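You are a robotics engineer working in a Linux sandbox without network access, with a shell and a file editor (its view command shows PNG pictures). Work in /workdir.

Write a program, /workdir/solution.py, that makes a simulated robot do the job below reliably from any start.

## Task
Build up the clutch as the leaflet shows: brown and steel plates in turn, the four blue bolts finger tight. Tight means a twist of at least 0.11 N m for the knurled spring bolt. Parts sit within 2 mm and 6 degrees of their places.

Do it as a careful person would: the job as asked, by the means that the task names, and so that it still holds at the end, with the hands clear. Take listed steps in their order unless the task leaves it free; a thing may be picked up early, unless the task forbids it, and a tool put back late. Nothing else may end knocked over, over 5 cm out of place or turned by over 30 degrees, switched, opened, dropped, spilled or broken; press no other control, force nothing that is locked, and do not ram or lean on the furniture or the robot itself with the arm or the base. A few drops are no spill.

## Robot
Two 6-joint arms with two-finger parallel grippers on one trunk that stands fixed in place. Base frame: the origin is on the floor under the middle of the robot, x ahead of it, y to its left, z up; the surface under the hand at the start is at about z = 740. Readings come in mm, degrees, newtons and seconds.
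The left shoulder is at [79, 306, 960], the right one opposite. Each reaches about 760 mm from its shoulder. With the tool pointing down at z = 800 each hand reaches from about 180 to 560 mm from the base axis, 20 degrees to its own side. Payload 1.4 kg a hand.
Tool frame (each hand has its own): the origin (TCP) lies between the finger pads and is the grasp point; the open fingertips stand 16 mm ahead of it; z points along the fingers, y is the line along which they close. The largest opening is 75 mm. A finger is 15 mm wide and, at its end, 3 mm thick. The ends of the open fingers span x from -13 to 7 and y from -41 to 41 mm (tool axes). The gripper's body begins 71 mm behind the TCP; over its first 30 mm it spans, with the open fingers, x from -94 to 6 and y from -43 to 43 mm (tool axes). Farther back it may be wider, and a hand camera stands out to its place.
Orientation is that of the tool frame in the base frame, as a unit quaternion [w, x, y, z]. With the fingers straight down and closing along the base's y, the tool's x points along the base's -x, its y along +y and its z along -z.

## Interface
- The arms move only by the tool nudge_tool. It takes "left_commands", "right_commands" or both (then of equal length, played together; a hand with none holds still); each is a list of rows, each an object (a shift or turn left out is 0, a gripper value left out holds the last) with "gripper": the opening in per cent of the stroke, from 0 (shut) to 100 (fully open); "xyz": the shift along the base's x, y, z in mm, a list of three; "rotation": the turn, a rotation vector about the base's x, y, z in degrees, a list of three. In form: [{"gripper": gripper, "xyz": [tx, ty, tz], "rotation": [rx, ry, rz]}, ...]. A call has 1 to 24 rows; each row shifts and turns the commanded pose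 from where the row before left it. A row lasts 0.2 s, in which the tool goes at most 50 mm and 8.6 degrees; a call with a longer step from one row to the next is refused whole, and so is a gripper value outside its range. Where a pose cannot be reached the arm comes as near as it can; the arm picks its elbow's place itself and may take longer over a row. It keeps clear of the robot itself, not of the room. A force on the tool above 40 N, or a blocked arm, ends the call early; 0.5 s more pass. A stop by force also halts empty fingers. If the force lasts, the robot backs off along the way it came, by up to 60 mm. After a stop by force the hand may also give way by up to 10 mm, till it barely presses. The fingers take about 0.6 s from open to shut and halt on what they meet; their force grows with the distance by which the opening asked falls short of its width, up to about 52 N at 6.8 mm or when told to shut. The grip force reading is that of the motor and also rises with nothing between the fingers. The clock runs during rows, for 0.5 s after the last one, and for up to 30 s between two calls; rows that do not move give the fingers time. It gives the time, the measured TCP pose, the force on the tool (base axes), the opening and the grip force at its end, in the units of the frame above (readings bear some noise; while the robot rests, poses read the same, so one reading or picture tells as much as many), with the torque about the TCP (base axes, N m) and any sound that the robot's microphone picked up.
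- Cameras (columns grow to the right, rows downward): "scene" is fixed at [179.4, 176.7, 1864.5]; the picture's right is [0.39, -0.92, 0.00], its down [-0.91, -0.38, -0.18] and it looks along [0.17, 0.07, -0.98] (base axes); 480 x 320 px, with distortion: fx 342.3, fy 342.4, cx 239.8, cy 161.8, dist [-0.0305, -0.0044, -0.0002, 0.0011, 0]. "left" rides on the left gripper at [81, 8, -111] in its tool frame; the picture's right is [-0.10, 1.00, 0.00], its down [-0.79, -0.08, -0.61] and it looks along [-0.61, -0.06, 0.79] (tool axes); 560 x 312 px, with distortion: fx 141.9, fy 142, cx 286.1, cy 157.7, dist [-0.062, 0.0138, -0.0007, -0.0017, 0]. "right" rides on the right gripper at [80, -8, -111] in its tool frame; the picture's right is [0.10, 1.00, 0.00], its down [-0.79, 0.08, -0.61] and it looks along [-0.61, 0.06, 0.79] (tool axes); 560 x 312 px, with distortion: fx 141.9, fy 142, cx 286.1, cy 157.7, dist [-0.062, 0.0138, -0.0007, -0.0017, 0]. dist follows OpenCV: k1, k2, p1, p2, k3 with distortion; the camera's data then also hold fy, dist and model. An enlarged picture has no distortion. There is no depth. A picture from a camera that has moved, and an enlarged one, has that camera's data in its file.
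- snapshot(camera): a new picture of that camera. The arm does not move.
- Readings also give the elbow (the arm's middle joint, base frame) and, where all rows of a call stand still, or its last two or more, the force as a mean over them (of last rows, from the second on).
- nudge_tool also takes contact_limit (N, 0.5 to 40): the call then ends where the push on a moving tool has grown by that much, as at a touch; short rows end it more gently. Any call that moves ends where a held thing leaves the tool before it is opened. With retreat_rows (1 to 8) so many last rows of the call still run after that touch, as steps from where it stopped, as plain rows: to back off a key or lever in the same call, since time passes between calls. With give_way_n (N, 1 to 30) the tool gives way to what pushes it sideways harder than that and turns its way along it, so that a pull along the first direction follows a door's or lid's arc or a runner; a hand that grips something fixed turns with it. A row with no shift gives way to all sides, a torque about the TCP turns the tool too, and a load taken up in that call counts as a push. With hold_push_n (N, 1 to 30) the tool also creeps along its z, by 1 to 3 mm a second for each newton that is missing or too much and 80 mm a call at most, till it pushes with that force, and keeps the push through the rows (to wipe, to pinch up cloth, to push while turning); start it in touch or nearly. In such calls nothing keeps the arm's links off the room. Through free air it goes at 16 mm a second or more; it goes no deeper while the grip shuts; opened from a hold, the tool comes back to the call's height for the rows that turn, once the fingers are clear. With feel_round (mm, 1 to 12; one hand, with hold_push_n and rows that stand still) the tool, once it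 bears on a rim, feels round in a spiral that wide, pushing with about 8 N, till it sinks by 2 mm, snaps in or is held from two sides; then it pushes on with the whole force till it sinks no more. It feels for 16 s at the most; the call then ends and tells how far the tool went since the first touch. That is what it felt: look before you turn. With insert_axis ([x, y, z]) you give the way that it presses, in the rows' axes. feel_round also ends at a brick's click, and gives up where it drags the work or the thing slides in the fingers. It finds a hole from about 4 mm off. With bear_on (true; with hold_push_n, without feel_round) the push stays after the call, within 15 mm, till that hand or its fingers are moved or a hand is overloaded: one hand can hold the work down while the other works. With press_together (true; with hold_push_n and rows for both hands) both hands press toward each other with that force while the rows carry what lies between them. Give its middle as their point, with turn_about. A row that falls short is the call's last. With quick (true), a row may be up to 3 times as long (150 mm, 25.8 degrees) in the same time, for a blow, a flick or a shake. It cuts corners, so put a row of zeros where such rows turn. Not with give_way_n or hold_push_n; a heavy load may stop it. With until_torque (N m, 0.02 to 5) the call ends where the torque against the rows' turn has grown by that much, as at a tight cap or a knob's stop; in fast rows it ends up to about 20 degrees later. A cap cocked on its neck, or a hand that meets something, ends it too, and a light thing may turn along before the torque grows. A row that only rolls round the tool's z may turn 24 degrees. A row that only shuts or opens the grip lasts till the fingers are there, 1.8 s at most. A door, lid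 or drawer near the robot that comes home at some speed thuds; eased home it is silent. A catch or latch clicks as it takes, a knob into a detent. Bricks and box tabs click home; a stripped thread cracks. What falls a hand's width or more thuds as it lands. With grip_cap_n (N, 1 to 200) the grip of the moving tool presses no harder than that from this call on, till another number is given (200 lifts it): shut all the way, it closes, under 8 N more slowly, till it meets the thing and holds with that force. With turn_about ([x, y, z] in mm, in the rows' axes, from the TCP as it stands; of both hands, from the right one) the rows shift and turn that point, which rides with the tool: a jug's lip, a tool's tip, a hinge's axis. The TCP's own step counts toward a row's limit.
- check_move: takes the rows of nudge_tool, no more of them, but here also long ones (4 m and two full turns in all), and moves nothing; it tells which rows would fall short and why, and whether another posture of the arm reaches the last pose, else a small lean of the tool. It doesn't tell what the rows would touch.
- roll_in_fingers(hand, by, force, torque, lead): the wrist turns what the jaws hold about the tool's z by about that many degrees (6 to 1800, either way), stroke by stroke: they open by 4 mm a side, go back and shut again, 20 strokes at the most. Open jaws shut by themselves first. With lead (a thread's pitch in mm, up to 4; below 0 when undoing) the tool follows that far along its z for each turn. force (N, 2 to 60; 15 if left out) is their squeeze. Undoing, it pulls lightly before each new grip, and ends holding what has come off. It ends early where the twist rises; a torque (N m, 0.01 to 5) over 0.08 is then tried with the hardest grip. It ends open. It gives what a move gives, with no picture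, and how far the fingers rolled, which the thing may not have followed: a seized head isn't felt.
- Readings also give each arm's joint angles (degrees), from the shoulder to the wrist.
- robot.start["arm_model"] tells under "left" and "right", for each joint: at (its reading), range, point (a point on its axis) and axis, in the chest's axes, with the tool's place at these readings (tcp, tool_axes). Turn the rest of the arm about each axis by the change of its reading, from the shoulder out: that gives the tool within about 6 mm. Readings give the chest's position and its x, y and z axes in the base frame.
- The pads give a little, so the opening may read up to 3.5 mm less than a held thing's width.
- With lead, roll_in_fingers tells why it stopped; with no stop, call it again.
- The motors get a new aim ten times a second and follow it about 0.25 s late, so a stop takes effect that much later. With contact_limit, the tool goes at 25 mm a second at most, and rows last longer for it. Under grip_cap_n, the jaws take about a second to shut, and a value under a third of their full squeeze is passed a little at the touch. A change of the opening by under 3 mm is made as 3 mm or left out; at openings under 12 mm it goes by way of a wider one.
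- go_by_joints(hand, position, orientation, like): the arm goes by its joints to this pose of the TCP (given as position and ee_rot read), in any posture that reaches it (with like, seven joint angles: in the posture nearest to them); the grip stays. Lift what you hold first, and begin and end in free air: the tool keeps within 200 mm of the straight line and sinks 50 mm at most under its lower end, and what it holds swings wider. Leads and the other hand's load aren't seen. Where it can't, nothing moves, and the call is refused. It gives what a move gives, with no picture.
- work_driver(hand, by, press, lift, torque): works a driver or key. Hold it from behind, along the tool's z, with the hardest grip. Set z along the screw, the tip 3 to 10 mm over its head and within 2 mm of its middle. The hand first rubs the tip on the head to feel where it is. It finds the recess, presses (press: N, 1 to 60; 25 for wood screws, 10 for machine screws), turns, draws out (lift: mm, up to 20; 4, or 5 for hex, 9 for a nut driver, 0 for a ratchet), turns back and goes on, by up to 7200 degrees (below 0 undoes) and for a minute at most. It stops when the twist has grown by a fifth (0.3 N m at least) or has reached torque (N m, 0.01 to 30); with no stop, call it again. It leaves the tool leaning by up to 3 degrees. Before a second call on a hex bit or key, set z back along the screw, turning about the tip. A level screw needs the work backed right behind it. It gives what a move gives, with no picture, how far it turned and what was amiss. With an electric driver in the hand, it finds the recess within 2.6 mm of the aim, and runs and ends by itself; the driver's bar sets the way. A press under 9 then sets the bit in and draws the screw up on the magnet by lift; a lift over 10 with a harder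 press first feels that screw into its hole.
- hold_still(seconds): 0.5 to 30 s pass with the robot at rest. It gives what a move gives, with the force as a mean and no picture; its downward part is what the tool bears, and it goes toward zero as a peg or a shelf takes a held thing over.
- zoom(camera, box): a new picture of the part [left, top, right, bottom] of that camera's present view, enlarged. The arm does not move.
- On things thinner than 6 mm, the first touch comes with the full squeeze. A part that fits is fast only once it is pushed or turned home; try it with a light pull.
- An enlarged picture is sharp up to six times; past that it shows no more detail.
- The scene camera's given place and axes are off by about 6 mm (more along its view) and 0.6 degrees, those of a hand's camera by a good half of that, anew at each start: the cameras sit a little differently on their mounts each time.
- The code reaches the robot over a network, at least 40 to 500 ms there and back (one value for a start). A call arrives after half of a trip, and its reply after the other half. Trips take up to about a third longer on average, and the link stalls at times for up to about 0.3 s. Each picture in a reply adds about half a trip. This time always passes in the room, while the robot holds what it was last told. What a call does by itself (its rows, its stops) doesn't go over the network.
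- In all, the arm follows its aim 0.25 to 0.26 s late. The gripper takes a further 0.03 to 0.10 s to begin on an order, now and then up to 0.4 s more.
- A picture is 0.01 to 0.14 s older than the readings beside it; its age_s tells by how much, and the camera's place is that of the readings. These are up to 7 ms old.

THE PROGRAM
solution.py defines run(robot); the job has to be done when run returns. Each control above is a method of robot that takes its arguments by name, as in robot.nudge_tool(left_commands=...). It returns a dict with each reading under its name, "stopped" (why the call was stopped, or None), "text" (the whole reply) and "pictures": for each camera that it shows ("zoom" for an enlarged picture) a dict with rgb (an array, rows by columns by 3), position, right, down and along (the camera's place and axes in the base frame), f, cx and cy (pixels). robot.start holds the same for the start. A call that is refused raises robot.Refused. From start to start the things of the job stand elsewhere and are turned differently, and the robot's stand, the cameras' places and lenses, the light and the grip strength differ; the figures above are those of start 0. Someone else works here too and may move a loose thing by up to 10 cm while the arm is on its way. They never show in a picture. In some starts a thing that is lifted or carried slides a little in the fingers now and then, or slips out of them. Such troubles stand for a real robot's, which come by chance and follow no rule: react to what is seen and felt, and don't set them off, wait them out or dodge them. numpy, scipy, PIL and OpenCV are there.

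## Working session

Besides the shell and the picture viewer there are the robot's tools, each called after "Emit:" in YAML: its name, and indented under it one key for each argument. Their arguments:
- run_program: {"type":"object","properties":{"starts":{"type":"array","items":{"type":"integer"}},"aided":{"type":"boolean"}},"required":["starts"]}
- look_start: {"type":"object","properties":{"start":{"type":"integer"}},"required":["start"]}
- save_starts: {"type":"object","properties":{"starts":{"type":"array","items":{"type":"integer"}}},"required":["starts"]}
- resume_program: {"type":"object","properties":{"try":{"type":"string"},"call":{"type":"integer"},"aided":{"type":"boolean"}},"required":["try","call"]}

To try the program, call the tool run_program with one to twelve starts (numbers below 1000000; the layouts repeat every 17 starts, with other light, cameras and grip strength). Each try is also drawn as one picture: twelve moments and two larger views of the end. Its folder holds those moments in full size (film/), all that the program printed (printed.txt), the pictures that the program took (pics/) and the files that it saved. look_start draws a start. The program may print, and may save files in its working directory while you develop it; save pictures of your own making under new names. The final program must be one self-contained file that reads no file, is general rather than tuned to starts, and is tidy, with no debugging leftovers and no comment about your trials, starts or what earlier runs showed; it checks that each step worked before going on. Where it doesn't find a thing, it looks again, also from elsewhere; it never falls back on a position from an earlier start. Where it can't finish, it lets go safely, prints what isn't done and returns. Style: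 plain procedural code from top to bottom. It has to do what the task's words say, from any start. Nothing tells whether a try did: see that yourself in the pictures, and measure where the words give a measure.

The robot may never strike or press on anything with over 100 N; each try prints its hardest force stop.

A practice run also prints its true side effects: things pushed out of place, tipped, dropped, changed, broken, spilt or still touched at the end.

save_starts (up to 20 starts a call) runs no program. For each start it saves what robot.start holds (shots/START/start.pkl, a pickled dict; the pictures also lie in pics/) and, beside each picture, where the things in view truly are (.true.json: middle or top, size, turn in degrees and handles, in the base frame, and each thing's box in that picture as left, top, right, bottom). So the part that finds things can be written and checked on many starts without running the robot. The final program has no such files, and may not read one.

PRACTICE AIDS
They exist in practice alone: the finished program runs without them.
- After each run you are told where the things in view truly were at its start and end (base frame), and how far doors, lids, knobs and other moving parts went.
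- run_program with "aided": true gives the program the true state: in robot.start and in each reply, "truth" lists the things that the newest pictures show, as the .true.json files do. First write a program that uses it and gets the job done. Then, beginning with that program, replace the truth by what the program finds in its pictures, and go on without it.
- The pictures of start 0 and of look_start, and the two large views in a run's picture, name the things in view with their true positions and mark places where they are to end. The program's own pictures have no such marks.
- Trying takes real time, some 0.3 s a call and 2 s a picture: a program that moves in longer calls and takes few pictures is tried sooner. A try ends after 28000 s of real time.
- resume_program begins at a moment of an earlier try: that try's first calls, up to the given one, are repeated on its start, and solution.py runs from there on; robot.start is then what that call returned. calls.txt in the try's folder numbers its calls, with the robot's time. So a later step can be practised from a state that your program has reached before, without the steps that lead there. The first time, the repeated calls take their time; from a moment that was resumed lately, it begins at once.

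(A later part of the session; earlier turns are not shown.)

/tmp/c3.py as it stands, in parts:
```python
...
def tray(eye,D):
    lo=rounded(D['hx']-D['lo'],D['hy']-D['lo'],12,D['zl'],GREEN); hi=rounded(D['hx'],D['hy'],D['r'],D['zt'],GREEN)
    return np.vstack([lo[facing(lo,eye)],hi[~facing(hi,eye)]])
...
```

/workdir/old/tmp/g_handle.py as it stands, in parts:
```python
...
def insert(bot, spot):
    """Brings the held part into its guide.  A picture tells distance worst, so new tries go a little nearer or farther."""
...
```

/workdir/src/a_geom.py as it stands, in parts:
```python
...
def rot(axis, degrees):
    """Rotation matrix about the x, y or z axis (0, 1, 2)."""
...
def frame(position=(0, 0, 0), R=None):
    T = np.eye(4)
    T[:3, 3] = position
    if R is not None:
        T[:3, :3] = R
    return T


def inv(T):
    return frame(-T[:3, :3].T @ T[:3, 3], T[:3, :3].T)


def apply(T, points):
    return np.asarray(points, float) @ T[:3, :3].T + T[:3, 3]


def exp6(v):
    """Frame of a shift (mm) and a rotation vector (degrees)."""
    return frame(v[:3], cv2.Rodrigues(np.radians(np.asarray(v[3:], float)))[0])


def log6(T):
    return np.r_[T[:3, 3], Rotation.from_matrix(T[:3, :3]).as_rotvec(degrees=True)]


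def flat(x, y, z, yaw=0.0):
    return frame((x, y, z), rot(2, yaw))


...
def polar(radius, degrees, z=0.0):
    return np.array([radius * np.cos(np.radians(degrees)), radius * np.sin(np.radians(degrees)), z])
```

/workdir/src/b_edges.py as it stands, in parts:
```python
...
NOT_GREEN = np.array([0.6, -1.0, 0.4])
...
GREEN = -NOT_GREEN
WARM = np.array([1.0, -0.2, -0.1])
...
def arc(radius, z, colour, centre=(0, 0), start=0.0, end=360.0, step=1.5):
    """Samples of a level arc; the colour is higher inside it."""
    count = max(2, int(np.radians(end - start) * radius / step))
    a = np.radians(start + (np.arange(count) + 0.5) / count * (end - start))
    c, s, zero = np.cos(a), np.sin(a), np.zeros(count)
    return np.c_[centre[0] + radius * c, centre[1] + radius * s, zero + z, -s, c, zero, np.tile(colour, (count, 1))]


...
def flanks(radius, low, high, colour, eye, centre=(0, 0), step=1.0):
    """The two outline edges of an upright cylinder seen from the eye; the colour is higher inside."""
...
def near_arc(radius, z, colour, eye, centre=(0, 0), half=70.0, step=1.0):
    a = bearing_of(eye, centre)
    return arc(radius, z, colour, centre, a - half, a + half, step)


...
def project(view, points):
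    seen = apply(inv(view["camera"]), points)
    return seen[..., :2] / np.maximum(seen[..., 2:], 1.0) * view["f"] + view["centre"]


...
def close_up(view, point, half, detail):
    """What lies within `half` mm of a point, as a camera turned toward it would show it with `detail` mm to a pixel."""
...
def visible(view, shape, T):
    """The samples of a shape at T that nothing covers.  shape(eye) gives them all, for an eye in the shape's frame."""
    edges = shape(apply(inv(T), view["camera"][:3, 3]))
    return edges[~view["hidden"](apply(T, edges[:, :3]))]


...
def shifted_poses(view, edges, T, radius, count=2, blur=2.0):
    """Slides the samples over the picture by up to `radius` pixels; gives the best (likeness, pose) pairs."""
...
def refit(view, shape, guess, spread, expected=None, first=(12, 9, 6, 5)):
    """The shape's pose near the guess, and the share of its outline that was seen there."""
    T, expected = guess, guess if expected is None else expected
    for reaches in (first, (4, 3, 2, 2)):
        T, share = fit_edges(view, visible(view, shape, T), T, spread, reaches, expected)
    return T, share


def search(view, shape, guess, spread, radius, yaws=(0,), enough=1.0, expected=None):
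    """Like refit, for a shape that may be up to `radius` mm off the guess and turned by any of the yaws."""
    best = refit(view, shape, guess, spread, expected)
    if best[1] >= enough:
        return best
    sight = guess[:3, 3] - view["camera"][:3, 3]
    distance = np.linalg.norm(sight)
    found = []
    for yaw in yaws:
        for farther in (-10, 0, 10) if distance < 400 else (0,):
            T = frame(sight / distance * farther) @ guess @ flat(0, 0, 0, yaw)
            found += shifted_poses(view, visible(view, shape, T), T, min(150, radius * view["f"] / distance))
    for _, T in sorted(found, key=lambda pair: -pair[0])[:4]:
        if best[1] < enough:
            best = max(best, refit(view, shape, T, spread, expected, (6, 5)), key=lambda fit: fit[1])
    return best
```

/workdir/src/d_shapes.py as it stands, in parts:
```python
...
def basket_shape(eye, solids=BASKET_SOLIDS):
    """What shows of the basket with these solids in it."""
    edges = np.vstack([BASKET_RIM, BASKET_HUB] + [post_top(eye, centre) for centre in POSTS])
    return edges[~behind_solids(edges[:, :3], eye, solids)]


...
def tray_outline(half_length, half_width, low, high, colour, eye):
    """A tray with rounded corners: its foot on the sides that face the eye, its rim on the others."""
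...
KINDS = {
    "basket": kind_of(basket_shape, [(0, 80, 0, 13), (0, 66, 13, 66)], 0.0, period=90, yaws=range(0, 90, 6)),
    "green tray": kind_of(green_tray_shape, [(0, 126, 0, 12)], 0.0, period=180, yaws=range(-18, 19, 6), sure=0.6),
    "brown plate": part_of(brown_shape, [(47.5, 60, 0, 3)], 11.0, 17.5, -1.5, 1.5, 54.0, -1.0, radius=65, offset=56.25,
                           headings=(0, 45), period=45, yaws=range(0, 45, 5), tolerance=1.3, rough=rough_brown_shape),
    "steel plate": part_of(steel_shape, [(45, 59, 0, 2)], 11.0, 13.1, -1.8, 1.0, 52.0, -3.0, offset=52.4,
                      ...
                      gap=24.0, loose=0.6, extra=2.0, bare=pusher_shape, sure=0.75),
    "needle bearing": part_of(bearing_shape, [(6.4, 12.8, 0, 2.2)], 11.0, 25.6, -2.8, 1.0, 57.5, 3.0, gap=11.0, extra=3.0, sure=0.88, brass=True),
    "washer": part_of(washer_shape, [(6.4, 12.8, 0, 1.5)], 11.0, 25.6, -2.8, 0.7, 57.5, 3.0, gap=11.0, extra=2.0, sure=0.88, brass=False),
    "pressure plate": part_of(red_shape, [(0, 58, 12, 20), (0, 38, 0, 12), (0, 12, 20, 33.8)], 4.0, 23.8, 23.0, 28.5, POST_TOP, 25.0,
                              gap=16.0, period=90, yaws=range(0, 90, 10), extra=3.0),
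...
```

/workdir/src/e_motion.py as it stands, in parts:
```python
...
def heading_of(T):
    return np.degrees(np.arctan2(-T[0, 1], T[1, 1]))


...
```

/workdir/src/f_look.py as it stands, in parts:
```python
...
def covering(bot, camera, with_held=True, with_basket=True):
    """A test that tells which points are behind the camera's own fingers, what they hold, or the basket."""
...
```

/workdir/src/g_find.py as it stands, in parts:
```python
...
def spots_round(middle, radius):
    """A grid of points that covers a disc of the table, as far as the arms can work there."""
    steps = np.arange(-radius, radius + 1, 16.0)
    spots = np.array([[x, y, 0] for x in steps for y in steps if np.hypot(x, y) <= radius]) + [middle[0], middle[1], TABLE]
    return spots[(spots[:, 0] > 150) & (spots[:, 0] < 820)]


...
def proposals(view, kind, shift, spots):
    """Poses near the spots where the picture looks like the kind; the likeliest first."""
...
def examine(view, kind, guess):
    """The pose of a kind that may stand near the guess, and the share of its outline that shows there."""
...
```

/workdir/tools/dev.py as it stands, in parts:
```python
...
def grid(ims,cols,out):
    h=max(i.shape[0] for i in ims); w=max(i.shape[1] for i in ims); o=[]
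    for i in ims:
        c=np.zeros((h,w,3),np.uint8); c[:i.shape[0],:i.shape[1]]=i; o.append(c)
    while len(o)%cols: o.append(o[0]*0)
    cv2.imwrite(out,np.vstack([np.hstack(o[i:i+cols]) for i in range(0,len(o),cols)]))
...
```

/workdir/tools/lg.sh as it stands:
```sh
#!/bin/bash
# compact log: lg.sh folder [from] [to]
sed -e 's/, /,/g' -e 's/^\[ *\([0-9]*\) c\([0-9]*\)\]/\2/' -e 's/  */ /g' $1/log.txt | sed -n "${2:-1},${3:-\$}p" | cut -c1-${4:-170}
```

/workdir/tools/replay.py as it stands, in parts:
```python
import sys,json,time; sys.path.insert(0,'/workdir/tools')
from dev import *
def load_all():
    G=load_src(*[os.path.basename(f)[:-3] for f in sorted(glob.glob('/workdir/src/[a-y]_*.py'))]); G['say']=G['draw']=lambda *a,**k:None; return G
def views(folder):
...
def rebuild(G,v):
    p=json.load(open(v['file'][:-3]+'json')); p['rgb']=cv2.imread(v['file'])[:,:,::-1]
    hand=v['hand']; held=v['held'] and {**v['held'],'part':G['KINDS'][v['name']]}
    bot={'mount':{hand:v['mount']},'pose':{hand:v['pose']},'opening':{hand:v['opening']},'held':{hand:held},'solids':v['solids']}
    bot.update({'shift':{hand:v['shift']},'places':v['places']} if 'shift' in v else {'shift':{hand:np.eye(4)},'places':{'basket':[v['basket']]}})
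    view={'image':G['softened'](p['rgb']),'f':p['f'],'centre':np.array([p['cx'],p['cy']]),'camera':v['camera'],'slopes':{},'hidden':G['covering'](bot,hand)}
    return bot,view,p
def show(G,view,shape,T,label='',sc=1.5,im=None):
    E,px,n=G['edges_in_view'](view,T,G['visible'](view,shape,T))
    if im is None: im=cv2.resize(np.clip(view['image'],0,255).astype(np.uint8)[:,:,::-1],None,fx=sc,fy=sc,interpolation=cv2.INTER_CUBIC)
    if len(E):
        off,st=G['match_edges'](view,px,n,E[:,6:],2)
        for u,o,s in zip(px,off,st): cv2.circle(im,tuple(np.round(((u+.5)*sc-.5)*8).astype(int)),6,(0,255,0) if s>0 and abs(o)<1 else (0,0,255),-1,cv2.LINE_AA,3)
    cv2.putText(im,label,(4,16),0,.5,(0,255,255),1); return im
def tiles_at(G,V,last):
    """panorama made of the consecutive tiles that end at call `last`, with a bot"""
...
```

View /tmp/a.png

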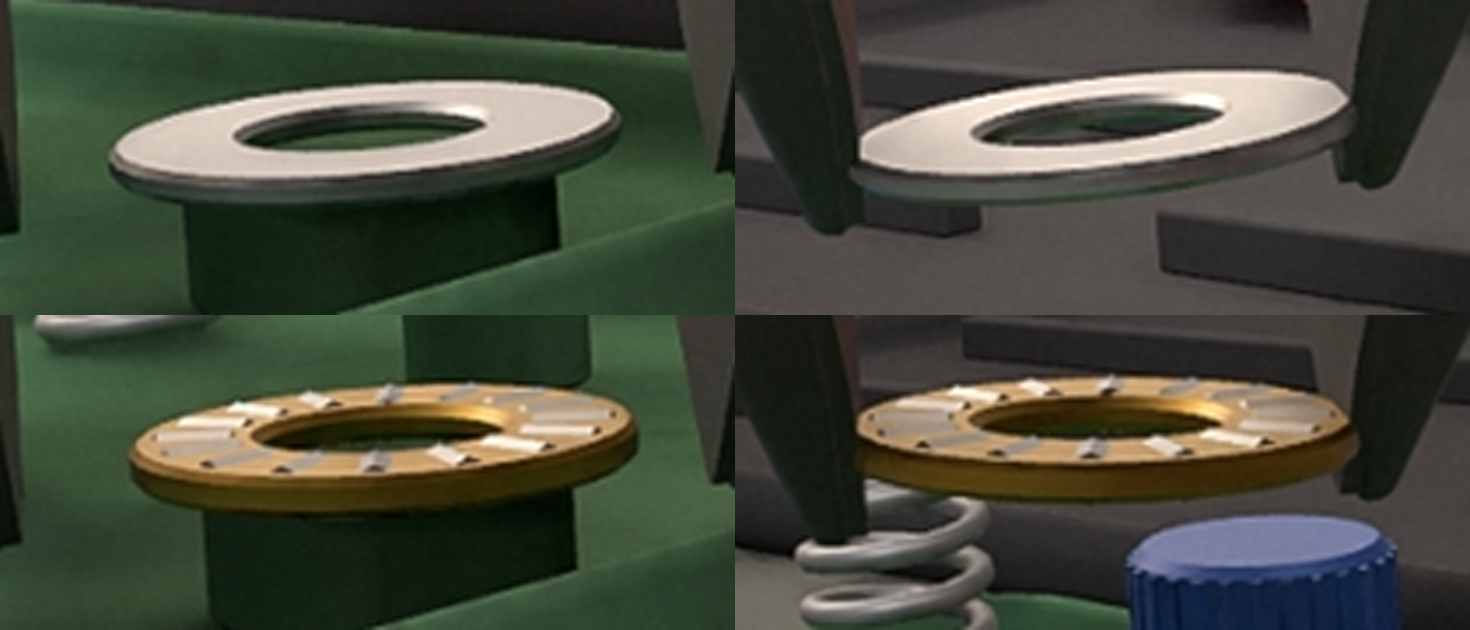

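```bash
cd /workdir; for d in runs/026_start{0,5,6,16} runs/022_start{0,1,2,4,5,16}; do echo $d $(tools/lg.sh $d | awk '/ plan /{lean=$0; sub(/.* plan (left |right )?/,"",lean); split(lean,a," "); l=(a[2]~/^[0-9]/)?a[2]:a[3]; nm=a[1]} / lower /{x=$0; sub(/.*aside /,"",x); sub(/ turn.*/,"",x); gsub(/,[^,]*\] above /,"]",x); last=x; n++} /SEAT |TRUE/{if(last!="" && nm!~/brown|steel/) printf "%s/%s:%s(%d) ", substr(nm,1,6), l, last, n; last=""; n=0}'); done; tools/lg.sh runs/022_start4 | sed -n '200,230p'
```

```text
runs/026_start0
runs/026_start5
runs/026_start6 push/16:[-0.08,0.0]-5.7(2) pusher/16:[-0.44,0.63]-5.0(2)
runs/026_start16 push/48:[-0.37,0.24]-5.74(2) pusher/52:[-2.24,-0.15]-4.9(2) needle/48:[1.45,0.19]-3.74(2) washer/48:[4.75,-0.22]-6.07(13) pressu/52:[-0.37,-0.19]-27.05(5) spring/52:[-0.56,0.17]-17.42(4)
runs/022_start0 8/23.22:[0.53,-0.02]-2.88(1) 8/30.0:[-0.13,-0.11]0.34(1) 8/23.28:[-0.56,0.38]-3.08(1) 8/30.0:[-1.17,-0.52]-0.63(1) 8/23.19:[0.24,-0.22]-3.16(1) 12/30.0:[-0.76,-0.35]1.07(1) 28/22.97:[-0.53,0.07]-4.04(2) 8/49.95:[1.34,-0.47]-5.19(12) 8/49.93:[-1.8,0.19]-3.29(1) 12/60.0:[0.29,0.47]-4.64(2) 12/65.0:[-0.63,-0.69]-3.36(2) 36/45.0:[-0.51,-0.65]-25.11(4) 16/-105.0:[0.33,0.17]-13.5(3)
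runs/022_start1 8/23.36:[0.54,-0.28]-2.59(1) 8/0.0:[-0.6,-0.55]1.16(1) 8/23.43:[1.04,-0.69]-3.65(2) 24/0.0:[-1.01,-0.89]0.46(1) 8/23.33:[0.15,-0.22]-2.64(1) 32/30.0:[1.07,-0.22]1.41(9) 16/23.04:[-0.42,0.18]-3.75(1) 8/45.0:[1.0,0.29]-4.82(2) 8/45.0:[0.84,0.32]-3.96(2) 8/25.0:[-0.28,0.48]-4.94(2) 8/30.0:[0.7,-0.15]-3.17(2) 44/-145.0:[0.71,0.47]-26.65(4) 12/-100.0:[-0.9,0.24]-14.67(3) 8/-120.0:[-0.14,0.31]-14.46(3)
runs/022_start2 32/0.0:[0.74,0.55]-3.75(1) 36/0.0:[-1.05,0.07]0.56(1) 32/27.59:[0.82,0.01]-2.85(2) 32/0.0:[0.67,0.18]-2.61(1) 32/27.66:[-0.11,-0.46]-2.91(1) 36/5.0:[0.17,-0.05]-5.76(2) 36/10.0:[0.49,0.36]-4.68(2) 36/0.0:[0.11,0.26]-5.77(2) 40/5.0:[1.39,0.25]-5.03(2)
runs/022_start4 44/26.94:[-0.28,0.0]-3.55(1) 44/120.0:[0.33,-0.02]1.14(3) 44/26.89:[0.29,0.81]-2.7(1) 44/26.9:[-0.4,-0.17]-3.56(1) 44/26.83:[-0.49,-0.04]-2.57(1) 44/85.0:[-0.05,0.4]-5.54(2) 44/95.0:[0.5,0.6]-4.92(2) 44/85.0:[1.32,0.45]-4.55(6) 44/90.0:[2.69,1.18]-3.68(12)
runs/022_start5 8/25.01:[0.36,-0.69]-2.38(1) 8/0.0:[-1.13,-0.65]0.52(1) 16/0.0:[1.04,-0.31]2.09(10) 8/25.08:[3.03,0.29]-2.22(2) 16/0.0:[-0.29,-0.42]-0.54(1) 16/24.7:[0.42,-0.39]-3.15(2) 8/59.97:[0.36,-0.39]-5.36(2) 8/45.0:[-0.31,-0.17]-4.15(2) 8/25.0:[-0.34,0.11]-4.7(2) 8/30.0:[-0.97,0.77]-3.02(3) 44/-135.0:[-0.51,-0.61]-25.88(4) 8/-130.0:[0.32,0.2]-14.65(4)
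runs/022_start16 44/0.0:[0.07,-0.39]-4.0(2) 44/0.0:[2.76,0.07]0.98(6) 44/23.18:[-0.09,-0.26]-3.44(1) 44/0.0:[0.33,-0.26]-5.82(2) 44/23.2:[0.48,0.34]-3.83(1) 44/-5.0:[-0.65,0.31]-4.32(2) 44/5.0:[-0.05,0.23]-3.66(1) 44/5.0:[2.47,0.12]-6.0(20) 44/0.0:[4.34,-0.79]-3.51(12)
195 part 0.89 2.95
195 steer 0.0 aside [0.09,0.56,-0.03] above 0.87 turn 1.09
195 at grasp [-0.4,-0.42,-0.78,0.18,1.06,-0.17]
196 grip 24.2 54.2
198 in hand 0.8 [1.23,-0.88,1.36,4.29,-2.21,0.0] 24.2
200 basket 0.92
202 basket 0.81
202 held 0.89 [0.65,-0.51,1.46,4.28,-2.38,-0.0]
202 steer 3.5 aside [-0.44,-1.89,0.07] above 9.24 turn 0.57
204 basket 0.83
204 held 0.91 [0.51,-0.45,1.53,4.19,-2.49,0.0]
204 steer 3.5 aside [-0.44,-0.29,0.02] above 6.38 turn 0.14
206 basket 0.81
206 held 0.89 [0.61,-0.5,1.49,4.22,-2.24,0.0]
206 steer 3.5 aside [0.24,-0.16,0.0] above 4.97 turn 0.62
208 basket 0.71
208 lower -2.5 aside [2.63,0.29,-0.06] above -0.14 turn 0.76 [-5.8,0.9,3.1]
210 basket 0.7
210 lower -5.5 aside [5.24,1.33,-0.13] above -0.92 turn 1.23 [-4.9,0.1,3.3]
212 basket 0.77
212 held 0.94 [0.67,-0.53,1.48,4.3,-2.38,-0.0]
212 steer 3.5 aside [1.44,-0.27,-0.01] above 2.76 turn 0.3
214 basket 0.78
214 held 0.96 [0.56,-0.46,1.51,4.29,-2.47,-0.0]
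214 steer 3.5 aside [-1.37,-0.08,0.02] above 0.99 turn 0.46
216 basket 0.81
216 held 0.9 [0.53,-0.46,1.5,4.27,-2.3,0.0]
216 steer 3.5 aside [0.5,-0.23,-0.0] above 5.75 turn 0.41
218 basket 0.74
218 lower -2.5 aside [2.26,0.34,-0.05] above -0.22 turn 0.39 [0.1,0.4,3.9]
220 basket 0.72
```

```bash
cd /workdir; cat > /tmp/ds_ring.py <<'E'
import sys,re; sys.path.insert(0,'/workdir/tools')
from replay import *
G=load_all(); globals().update(G)
out=[]
for d in ['026_start16','026_start6']+['022_start%d'%s for s in (0,1,2,4,5,16)]+['020_start%d'%s for s in (0,1,2,4,6,16)]:
    try: V=views('runs/'+d)
    except Exception as e: print(d,e); continue
    i=0
    while i<len(V):
        if not V[i].get('held') or not V[i].get('name'): i+=1; continue
        j=i
        while j<len(V) and V[j].get('held') and V[j]['name']==V[i]['name']: j+=1
        name=V[i]['name']; last=V[j-1]; l=[x for x in last['log'] if x.startswith('lower')]
        if l and 'plate' not in name.replace('pressure plate','red'):
            a=np.array(eval(re.search(r'aside (\[[^\]]*\])',l[0]).group(1))); above=float(re.search(r'above (\S+)',l[0]).group(1))
            if above<-2.9:
                P=last['pose']; true=inv(P)@frame(-rot(2,heading_of(P))@a)@P@last['held']['pose']
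                out.append(dict(d=d,name=name,pre=V[i-1],pre2=V[i-2],inhand=V[i:j],true=true,aside=a))
        i=j
pickle.dump(out,open('/tmp/ds.pkl','wb')); print([(o['d'],o['name'][:6],o['aside'][0]) for o in out])
E
python3 /tmp/ds_ring.py
```

```text
020_start0 [Errno 2] No such file or directory: 'runs/020_start0/views.pkl'
020_start1 [Errno 2] No such file or directory: 'runs/020_start1/views.pkl'
020_start2 [Errno 2] No such file or directory: 'runs/020_start2/views.pkl'
020_start4 [Errno 2] No such file or directory: 'runs/020_start4/views.pkl'
020_start6 [Errno 2] No such file or directory: 'runs/020_start6/views.pkl'
020_start16 [Errno 2] No such file or directory: 'runs/020_start16/views.pkl'
[('026_start16', 'push r', np.float64(-0.37)), ('026_start16', 'pusher', np.float64(-2.24)), ('026_start16', 'needle', np.float64(1.45)), ('026_start16', 'washer', np.float64(4.75)), ('026_start16', 'pressu', np.float64(-0.37)), ('026_start16', 'spring', np.float64(-0.56)), ('026_start6', 'push r', np.float64(-0.08)), ('026_start6', 'pusher', np.float64(-0.44)), ('022_start0', 'push r', np.float64(1.34)), ('022_start0', 'pusher', np.float64(-1.8)), ('022_start0', 'needle', np.float64(0.29)), ('022_start0', 'washer', np.float64(-0.63)), ('022_start0', 'pressu', np.float64(-0.51)), ('022_start0', 'spring', np.float64(0.33)), ('022_start1', 'push r', np.float64(1.0)), ('022_start1', 'pusher', np.float64(0.84)), ('022_start1', 'needle', np.float64(-0.28)), ('022_start1', 'washer', np.float64(0.7)), ('022_start1', 'pressu', np.float64(0.71)), ('022_start1', 'spring', np.float64(-0.9)), ('022_start1', 'spring', np.float64(-0.14)), ('022_start2', 'push r', np.float64(0.17)), ('022_start2', 'pusher', np.float64(0.49)), ('022_start2', 'needle', np.float64(0.11)), ('022_start2', 'washer',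 np.float64(1.39)), ('022_start4', 'push r', np.float64(-0.05)), ('022_start4', 'pusher', np.float64(0.5)), ('022_start4', 'needle', np.float64(1.32)), ('022_start4', 'washer', np.float64(2.69)), ('022_start5', 'push r', np.float64(0.36)), ('022_start5', 'pusher', np.float64(-0.31)), ('022_start5', 'needle', np.float64(-0.34)), ('022_start5', 'washer', np.float64(-0.97)), ('022_start5', 'pressu', np.float64(-0.51)), ('022_start5', 'spring', np.float64(0.32)), ('022_start16', 'push r', np.float64(-0.65)), ('022_start16', 'pusher', np.float64(-0.05)), ('022_start16', 'needle', np.float64(2.47)), ('022_start16', 'washer', np.float64(4.34))]
```

```bash
cd /workdir; cat > /tmp/r3.py <<'E'
import sys; sys.path.insert(0,'/workdir/tools')
from replay import *
G=load_all(); globals().update(G)
D=[o for o in pickle.load(open('/tmp/ds.pkl','rb')) if o['name'] in('needle bearing','washer')]
ims=[]
for o in D:
    if o['d'] in('022_start1',): continue
    for v in (o['pre'],o['inhand'][0]):
        bot,view,p=rebuild(G,v); T=v['pose']@o['true']
        u=project(view,T[:3,3]).astype(int); im=p['rgb'][max(0,u[1]-65):u[1]+65,max(0,u[0]-100):u[0]+100][::-1,::-1,::-1]
        im=cv2.resize(im,None,fx=1.8,fy=1.8,interpolation=cv2.INTER_CUBIC); cv2.putText(im,o['d'],(4,16),0,.5,(0,255,255),1); ims.append(im)
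grid(ims,4,'/tmp/a.png')
E
python3 /tmp/r3.py
```

```text
(no output)
```

View /tmp/a.png

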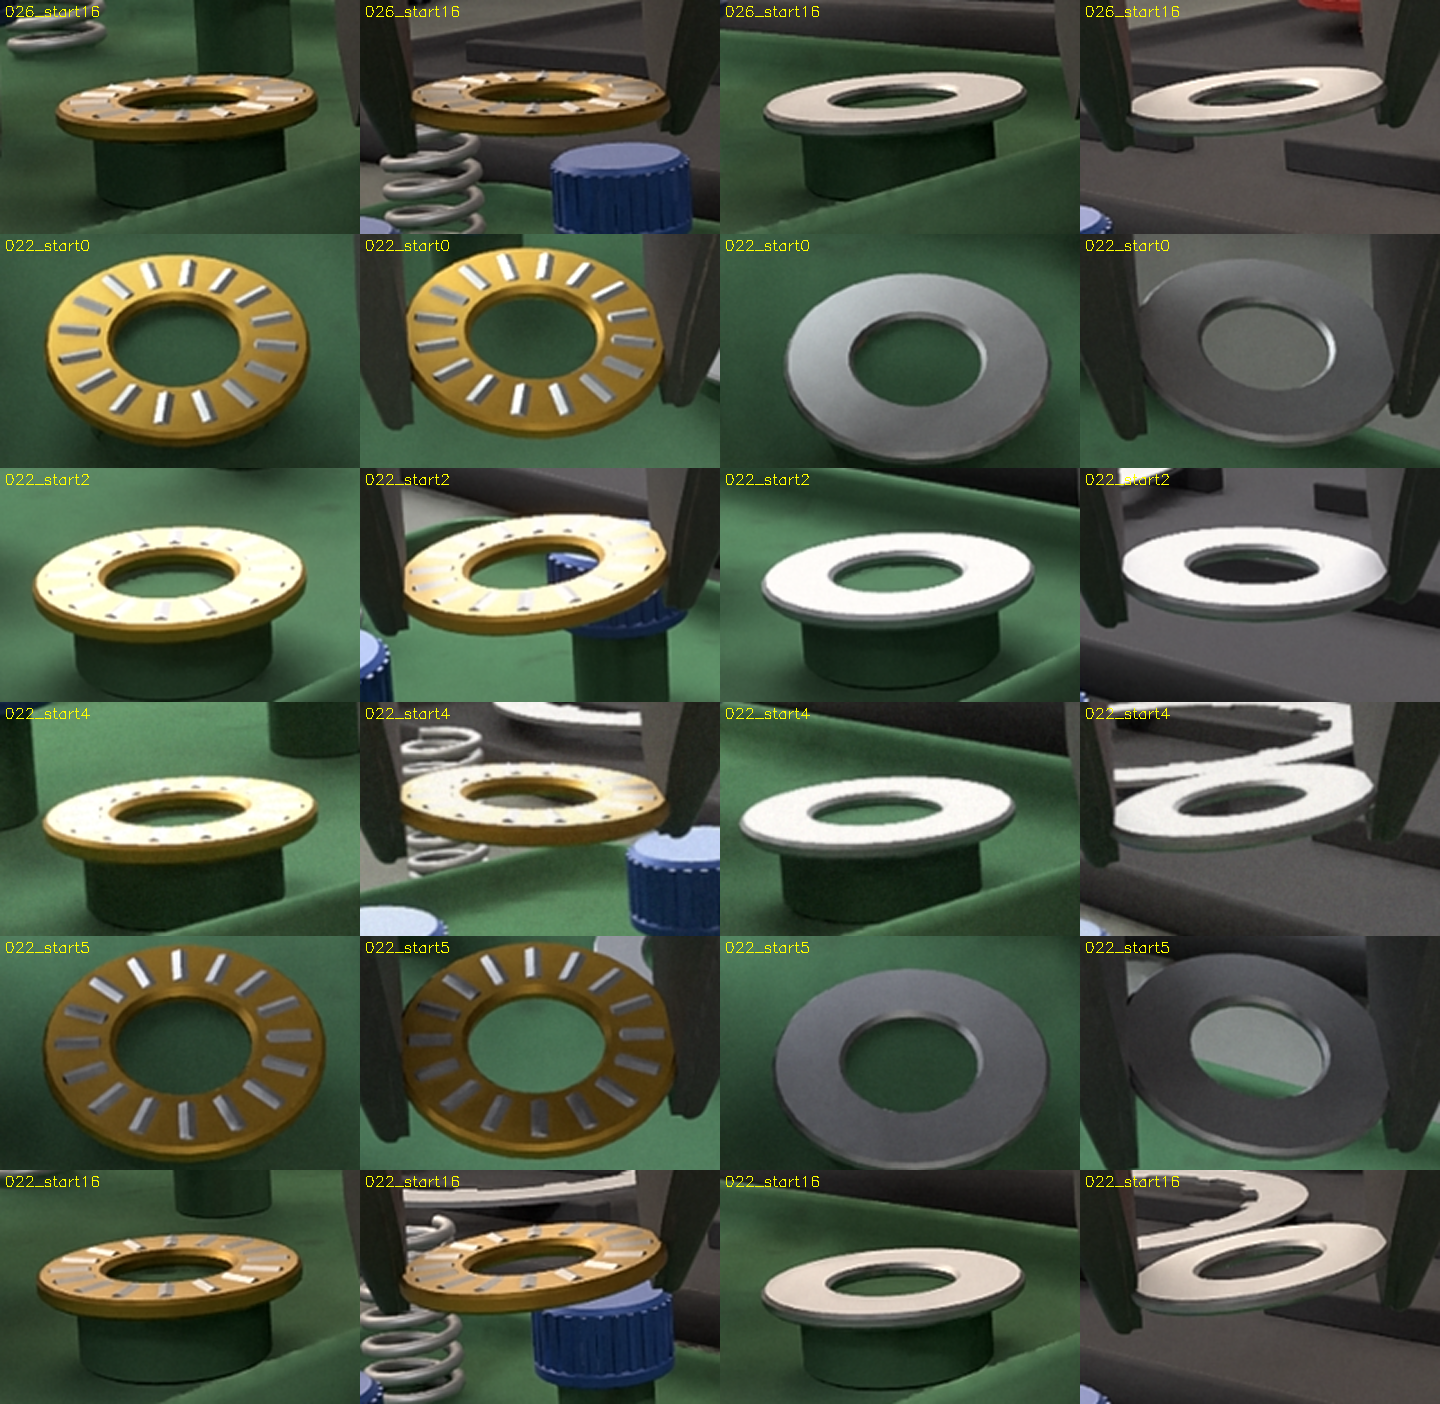

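```bash
cd /workdir; cat > /tmp/r4.py <<'E'
import sys; sys.path.insert(0,'/workdir/tools')
from replay import *
G=load_all(); globals().update(G)
D=[o for o in pickle.load(open('/tmp/ds.pkl','rb')) if o['name'] in('needle bearing','washer')]
for o in D:
    o['views']=[]
    for v in (o['pre'],o['inhand'][0],o['inhand'][2]):
        bot,view,p=rebuild(G,v); view['hidden']=covering(bot,v['hand'],with_held=False); T=v['pose']@o['true']; o['views'].append((view,T,heading_of(v['pose'])))
    e=apply(inv(T),view['camera'][:3,3]); o['elev']=np.degrees(np.arctan2(e[2],np.hypot(*e[:2])))
D.sort(key=lambda o:(o['name'],o['elev']))
def ring(top,ro,ri,sil=False,full=False):
    def f(eye,against=None):
        E=[arc(ro,top,WARM,step=1),arc(ri,top,-WARM,step=1) if full else near_arc(ri,top,-WARM,eye,half=95)]
        if sil and against is not None: E+=[flanks(13,0.3,top-0.3,against,eye,step=0.12)]
        return np.vstack(E)
    return f
def test(label,mk):
    print(label)
    for k in range(3):
        r=[]
        for o in D:
            view,T,h=o['views'][k]; s=mk(o['name']); shape=(lambda e:s(e,NOT_GREEN)) if k==0 else s
            P,share=search(view,shape,T,(10,10,10,5,5,1),4,enough=0.9)
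            r.append('%5.1f'%((P-T)[:3,3]@polar(1,h)))
        print('  ',' '.join(r))
print('  ',' '.join('%s%4d'%(o['name'][0],o['elev']) for o in D))
test('old',lambda n:lambda e,a=None:KINDS[n]['shape'](e))
top={'washer':1.5,'needle bearing':2.0}
test('12.6 6.7',lambda n:ring(top[n],12.6,6.7))
test('12.6 6.7 full',lambda n:ring(top[n],12.6,6.7,False,True))
test('12.6 6.7 sil',lambda n:ring(top[n],12.6,6.7,True))
E
python3 /tmp/r4.py
```

```text
   n   9 n  13 n  14 n  20 n  43 n  49 n  49 w  10 w  14 w  14 w  17 w  42 w  46 w  47
old
     1.2   0.7  -0.1  -1.1  -0.4  -0.6  -0.8   4.7   2.2   3.7   2.3  -2.0  -2.2  -0.4
     4.7   3.3   2.7   2.2   0.4   0.6   0.3   5.5   2.8   5.0   2.6  -1.6  -5.0  -3.2
     7.1   3.0   2.6   2.0   0.3  -0.1   0.0   4.9   3.4   5.4   2.2   0.2   0.6   1.9
12.6 6.7
    -1.2  -1.4  -1.6  -1.5  -1.2  -1.3  -1.5   1.6  -0.4   1.1  -0.2  -2.8  -3.9  -1.9
    -0.2   0.1  -1.1  -0.6  -0.6  -0.2  -0.6   2.0   1.4   2.4   0.2  -2.0  -6.2  -7.4
     2.6   0.5  -0.7  -0.3  -0.7  -1.4  -1.3   3.5   1.6   3.7   0.3  -0.7   0.1   1.1
12.6 6.7 full
    -1.2  -1.4  -1.6  -1.5  -1.2  -1.9  -1.5   1.6  -0.4   1.1  -0.2  -4.3  -4.2  -2.1
    -0.2   0.1  -1.2  -0.6  -0.7  -4.2  -0.5   2.0   1.0   2.4   0.2  -1.9  -6.1  -0.1
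     0.3   0.5  -0.7  -0.4  -0.6  -1.1  -1.0   3.4   1.7   3.8   0.4  -0.6   0.6   0.0
12.6 6.7 sil
    -0.8  -0.2  -1.0  -1.0  -1.2  -1.2  -1.2   1.9  -0.1   1.3   0.0  -2.6  -3.1  -0.9
    -0.2   0.1  -1.1  -0.6  -0.6  -0.2  -0.6   2.0   1.4   2.4   0.2  -2.0  -6.2  -7.4
     2.6   0.5  -0.7  -0.3  -0.7  -1.4  -1.3   3.5   1.6   3.7   0.3  -0.7   0.1   1.1
```

```bash
cd /workdir; cat > /tmp/r5.py <<'E'
import sys; sys.path.insert(0,'/workdir/tools')
from replay import *
G=load_all(); globals().update(G)
for d,c,xy in(('026_start5',154,(321.27,-154.36)),('026_start16',109,None)):
    V={v['call']:v for v in views('runs/'+d)}; bot,view,p=rebuild(G,V[c]); h=V[c]['hand']
    b=pickle.load(open(sorted(glob.glob('runs/%s/bot*.pkl'%d),key=lambda f:abs(int(f.split('bot')[1][:-4])-c+3))[0],'rb'))
    place=b['places']['steel plate'][0]; guess=bot['shift'][h]@place
    for dz in(-24,-12,0,12,24):
        sh=bot['shift'][h]@flat(0,0,dz); P=proposals(view,KINDS['steel plate'],sh,spots_round(place[:2,3],48))
        F=[examine(view,KINDS['steel plate'],T) for T in P[:3]]
        print(d,dz,[(round(s,2),log6(inv(guess)@T).round(1).tolist()) for T,s in F if s>0.5],len(P))
E
python3 /tmp/r5.py; grep -h found runs/026_start*/log.txt | grep -v bolt | sed 's/.*found //' | cut -c1-70 | sort | head -60
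```

```text
026_start5 -24 [(1.0, [-11.7, 10.0, -18.3, 1.0, 1.4, -0.1])] 1
026_start5 -12 [(1.0, [-11.8, 10.0, -18.3, 1.0, 1.4, -0.1])] 1
026_start5 0 [] 2
026_start5 12 [] 3
026_start5 24 [] 2
026_start16 -24 [] 1
026_start16 -12 [] 2
026_start16 0 [] 2
026_start16 12 [(1.0, [-2.9, 7.2, 11.7, 0.6, -5.7, -0.7])] 3
026_start16 24 [(1.0, [-2.9, 7.2, 11.7, 0.6, -5.6, -0.6])] 2
brown plate [-12.05, 3.09, -6.49, -1.62, 2.44, 1.29] 1 False
brown plate [-17.63, -8.42, -2.43, -0.78, 4.08, 1.12] 1 False
brown plate [-2.1, -5.87, -4.32, -2.09, 1.74, 2.37] 1 False
brown plate [-3.1, 3.14, -2.85, 0.33, 2.18, 2.16] 1 False
brown plate [10.59, -6.58, 1.62, -0.15, -0.2, 0.13] 1 False
brown plate [11.72, -1.03, -7.56, -0.45, 0.6, 0.07] 1 False
brown plate [12.46, -1.67, 7.76, -0.54, -1.22, -0.22] 1 False
brown plate [12.48, -0.86, 13.2, -0.25, -1.48, 0.12] 1 False
brown plate [12.89, 2.14, 6.84, -0.06, -1.23, -0.05] 1 False
brown plate [13.21, -4.13, 9.68, -0.22, -1.24, -0.43] 1 False
brown plate [3.85, -6.67, -2.87, -1.01, 0.33, -0.06] 1 False
brown plate [4.42, -0.08, 2.56, 0.29, 0.4, -0.58] 1 False
brown plate [8.68, -3.89, -0.52, 0.17, -0.06, 0.05] 1 False
brown plate [8.71, -13.02, -2.41, -2.21, -0.11, -0.28] 1 False
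brown plate [9.05, -14.29, -9.94, -2.57, -0.11, 0.08] 1 False
needle bearing [0.86, -0.27, 0.01, -0.64, -0.66, 0.0] 5 True
pressure plate [-1.59, 13.78, -14.0, 1.51, 0.64, -0.64] 1 False
pressure plate [12.26, -14.5, -9.96, -2.92, -0.03, 0.28] 1 False
push rod [-0.59, 1.21, 1.25, 0.43, -0.41, 1.18] 4 True
push rod [-1.6, 1.48, 1.38, -0.14, -0.4, 0.18] 4 True
pusher [-0.5, -0.37, 0.25, -0.04, -0.47, -0.01] 5 True
pusher [0.76, -0.66, -0.3, 0.1, 0.0, 0.21] 5 True
spring [-0.93, 0.34, 2.79, -0.52, -0.52, -59.68] 2 True
spring [0.5, 0.29, 2.58, -0.4, 0.71, 0.36] 4 True
spring [0.75, -0.23, 2.26, -0.34, 0.86, 0.14] 4 True
spring [1.22, -0.45, 1.77, -0.11, 1.29, 0.2] 3 True
spring [1.51, 0.66, 2.52, 0.81, 1.14, 60.41] 3 True
spring [1.71, -0.78, 1.6, -0.11, 1.22, 0.21] 4 True
steel plate [-0.45, 2.74, -10.77, -0.32, -0.44, 0.23] 1 False
steel plate [-10.35, 9.79, -3.27, 0.29, -0.37, 0.09] 1 False
steel plate [-13.04, 2.77, -13.26, 0.22, 1.37, -0.69] 1 False
steel plate [-2.05, -3.59, 1.5, -0.88, -0.57, 0.11] 1 False
steel plate [-4.02, -9.7, -0.35, -2.54, -4.76, -0.22] 1 False
steel plate [-6.34, 7.88, -11.72, 0.65, 0.65, -0.05] 1 False
steel plate [-8.87, 10.93, -3.82, 0.28, -0.44, 0.24] 1 False
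steel plate [0.5, 3.26, -10.61, -0.36, -0.47, 0.31] 1 False
steel plate [0.66, 4.31, -10.22, -0.34, -0.57, 0.08] 1 False
steel plate [1.96, 6.28, -3.72, 0.92, -0.1, 0.04] 1 False
steel plate [2.87, 13.42, -14.87, 1.78, -0.44, 0.11] 1 False
steel plate [4.45, 15.67, -7.07, 2.62, -1.0, 0.26] 1 False
steel plate [6.33, 4.01, -3.9, 0.73, -0.17, -0.34] 1 False
washer [0.48, -0.17, -0.21, -0.77, -0.67, 0.0] 3 True
```

```bash
cd /workdir; cat > /tmp/r6.py <<'E'
import sys; sys.path.insert(0,'/workdir/tools')
from replay import *
G=load_all(); globals().update(G)
items=[]
for d in ('026_start16','026_start6'):
    V=views('runs/'+d)
    for i,v in enumerate(V[:-1]):
        if v['log'] and v['log'][0].startswith('basket') and '[' in v['log'][0] and v['held'] and float(v['log'][0].split()[1])>0.6:
            bot,view,p=rebuild(G,v); view['hidden']=covering(bot,v['hand'],with_basket=False)
            items.append((d,v['call'],view,V[i+1]['shift']@v['places']['basket'][0],v['solids'],float(v['log'][0].split()[1])))
items=items[:16]+items[-3:]
def test(label,S):
    rng=np.random.default_rng(0); t0=time.time(); out=[]
    for d,c,view,T,solids,sh in items:
        ok=0
        for k in range(4):
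            e=rng.normal(size=6)*[9,9,9,1.5,2.5,1.5]; G0=T@flat(0,0,55)@exp6(e)@flat(0,0,-55)
            P,s=S(view,lambda eye:basket_shape(eye,solids),G0,(8,8,8,3,3,3),30,(0,-5,5),0.75)
            ok+=np.linalg.norm((P-T)[:3,3])<2.5
        out.append(ok)
    print(label,out,sum(out),len(out)*4,'%.0fs'%(time.time()-t0))
print([(c,sh) for d,c,v,T,s,sh in items])
test('old',search)
def search2(view, shape, guess, spread, radius, yaws=(0,), enough=1.0, expected=None):
    best = refit(view, shape, guess, spread, expected)
    for T0 in (guess,None):
        if best[1] >= enough: return best
        if T0 is None: T0=best[0]
        sight = T0[:3, 3] - view["camera"][:3, 3]
        distance = np.linalg.norm(sight)
        found = []
        for yaw in yaws:
            for farther in (-20,-10, 0, 10,20):
                T = frame(sight / distance * farther) @ T0 @ flat(0, 0, 0, yaw)
                found += shifted_poses(view, visible(view, shape, T), T, min(150, radius * view["f"] / distance))
        for _, T in sorted(found, key=lambda pair: -pair[0])[:4]:
            if best[1] < enough:
                best = max(best, refit(view, shape, T, spread, expected, (9,6, 5)), key=lambda fit: fit[1])
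    return best
test('new',search2)
E
python3 /tmp/r6.py
```

```text
[(46, 0.85), (70, 0.95), (93, 0.83), (162, 0.94), (189, 0.8), (279, 0.93), (303, 0.8), (344, 0.92), (384, 0.85), (411, 0.76), (446, 0.83), (573, 0.86), (605, 0.87), (46, 0.94), (69, 0.94), (92, 0.95), (182, 0.84), (224, 0.95), (253, 0.94)]
old [np.int64(2), np.int64(4), np.int64(2), np.int64(4), np.int64(3), np.int64(3), np.int64(3), np.int64(3), np.int64(4), np.int64(4), np.int64(2), np.int64(3), np.int64(2), np.int64(4), np.int64(4), np.int64(3), np.int64(2), np.int64(4), np.int64(4)] 60 76 15s
new [np.int64(4), np.int64(4), np.int64(4), np.int64(4), np.int64(4), np.int64(3), np.int64(4), np.int64(4), np.int64(4), np.int64(4), np.int64(4), np.int64(4), np.int64(3), np.int64(4), np.int64(4), np.int64(3), np.int64(4), np.int64(4), np.int64(4)] 73 76 21s
```

```bash
cd /workdir; python3 - <<'E'
p='src/b_edges.py'; s=open(p).read()
i=s.index('def search(')
s=s[:i]+'''def search(view, shape, guess, spread, radius, yaws=(0,), enough=1.0, expected=None):
    """Like refit, for a shape that may be up to `radius` mm off the guess and turned by any of the yaws."""
    best, wide = refit(view, shape, guess, spread, expected), radius > 12
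    for again in range(1 + wide):
        if best[1] >= enough:
            break
        start = best[0] if again else guess
        sight = start[:3, 3] - view["camera"][:3, 3]
        distance = np.linalg.norm(sight)
        found = []
        for yaw in yaws:
            for farther in range(-10 - 10 * wide, 11 + 10 * wide, 10) if distance < 400 else (0,):
                T = frame(sight / distance * farther) @ start @ flat(0, 0, 0, yaw)
                found += shifted_poses(view, visible(view, shape, T), T, min(150, radius * view["f"] / distance))
        for _, T in sorted(found, key=lambda pair: -pair[0])[:4]:
            if best[1] < enough:
                best = max(best, refit(view, shape, T, spread, expected, (9, 6, 5) if wide else (6, 5)), key=lambda fit: fit[1])
    return best
'''
open(p,'w').write(s)
E
cat > /tmp/r7.py <<'E'
import sys; sys.path.insert(0,'/workdir/tools')
from replay import *
G=load_all(); globals().update(G)
items=[]
for d in ('026_start0','026_start16','026_start6'):
    V=views('runs/'+d); n=0
    for i,v in enumerate(V[:-1]):
        if v['log'] and v['log'][0].startswith('green tray') and (d!='026_start0' or v['call']<280) and not (d=='026_start6' and v['call']>280) and not (d=='026_start16' and (v['call']>630 or 130<v['call']<330)):
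            bot,view,p=rebuild(G,v)
            items.append((d,v['call'],view,v['shift']@v['places']['green tray'][0],float(v['log'][0].split()[2]),v['places']['green tray'][0]))
for k in (1,0.35,0.2):
    shape=lambda eye:tray_outline(69.8,109.6,2.07,11.13,k*GREEN,eye); rng=np.random.default_rng(0); out=[]
    for d,c,view,T,sh,place in items:
        F=[search(view,shape,place@exp6(rng.normal(size=6)*[8,8,8,2,2,1.5]),(8,8,8,3,3,3),30,(0,-5,5),0.9) for _ in range(4)]
        B=max(F,key=lambda f:f[1]); out.append('%d:%.2f/%d'%(c,B[1],sum(np.abs(log6(inv(B[0])@P)/[3,3,3,1,1,1]).max()<1 for P,s in F)))
    print(k,' '.join(out))
E
python3 /tmp/r7.py
```

```text
1 198:1.00/4 214:1.00/3 234:1.00/1 257:0.93/4 276:1.00/1 121:0.90/4 124:0.83/2 127:0.83/2 130:0.83/3 334:0.93/4 368:0.92/2 400:0.89/3 435:0.86/4 545:0.92/3 548:0.83/2 551:0.87/1 554:0.81/2 557:0.82/1 593:0.91/3 628:0.86/3 197:0.97/4 214:0.90/4 240:0.92/2 269:0.82/4 273:0.98/4
0.35 198:1.00/4 214:1.00/4 234:1.00/2 257:0.92/4 276:1.00/1 121:0.88/4 124:0.80/3 127:0.81/4 130:0.80/4 334:0.89/4 368:0.89/4 400:0.84/3 435:0.81/4 545:0.89/4 548:0.87/3 551:0.85/3 554:0.81/3 557:0.80/2 593:0.84/4 628:0.81/4 197:0.95/4 214:0.87/4 240:0.90/4 269:0.77/4 273:0.95/4
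0.2 198:1.00/4 214:1.00/4 234:1.00/2 257:0.86/4 276:1.00/1 121:0.83/4 124:0.76/3 127:0.77/4 130:0.76/4 334:0.84/4 368:0.83/4 400:0.73/3 435:0.69/2 545:0.85/4 548:0.82/4 551:0.81/3 554:0.77/4 557:0.77/4 593:0.74/4 628:0.78/3 197:0.91/4 214:0.74/1 240:0.75/4 269:0.65/4 273:0.91/4
```

```bash
cd /workdir; cat > /tmp/r8.py <<'E'
import sys; sys.path.insert(0,'/workdir/tools')
from replay import *
G=load_all(); globals().update(G)
ims=[]
for d,c in (('026_start0',212),('026_start0',232),('026_start0',272),('026_start6',211),('026_start16',331)):
    V=views('runs/'+d); cs=[v['call'] for v in V if any('find' in l and 'push rod' in l for l in v['log'])]; c=min(cs,key=lambda x:abs(x-c))
    bot,view=tiles_at(G,V,c); h=[v for v in V if v['call']==c][0]['hand']; tray=bot['shift'][h]@bot['places']['green tray'][0]
    for name,xy in (('push rod',(-44,78)),('pusher',(-44,26))):
        kind=KINDS[name]; g=tray@flat(*xy,kind['rest']); T,s=examine(view,kind,g)
        patch=close_up(view,apply(g,[0,0,kind['top']/2]),30,0.25); e=apply(inv(g),view['camera'][:3,3])
        ims.append(show(G,patch,kind['shape'],T,'%.2f el%d'%(s,np.degrees(np.arctan2(e[2],np.hypot(*e[:2])))),1.2)); print(d,c,name,s,log6(inv(g)@T).round(1))
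grid(ims,5,'/tmp/a.png')
E
python3 /tmp/r8.py
```

```text
026_start0 212 push rod 0.6133333333333333 [ 0.5 -1.2  6.6  0.1 -0.3 -2.1]
026_start0 212 pusher 0.7604790419161677 [ 0.2  0.1  4.  -0.4  0.1  0. ]
026_start0 232 push rod 0.41025641025641024 [ 2.9  0.3  9.6 -2.2  1.8  0. ]
026_start0 232 pusher 0.7591623036649214 [ 2.4  0.1 15.6 -1.2  2.2 -2.6]
026_start0 272 push rod 0.6333333333333333 [-0.4 -1.   1.3  0.8 -0.   0.1]
026_start0 272 pusher 0.7233009708737864 [-1.   1.  -0.2  0.3  0.1  0. ]
026_start6 212 push rod 0.7114093959731543 [-0.8 -1.   8.   0.7 -0.5 -0.2]
026_start6 212 pusher 0.9640718562874252 [ 0.1  0.1  1.8  0.  -0.2  0. ]
026_start16 332 push rod 0.9066666666666666 [-0.5 -0.3 -0.2  0.3 -0.3 -0.3]
026_start16 332 pusher 0.9273743016759777 [-0.7 -0.   0.4  0.3 -0.5 -0.4]
```

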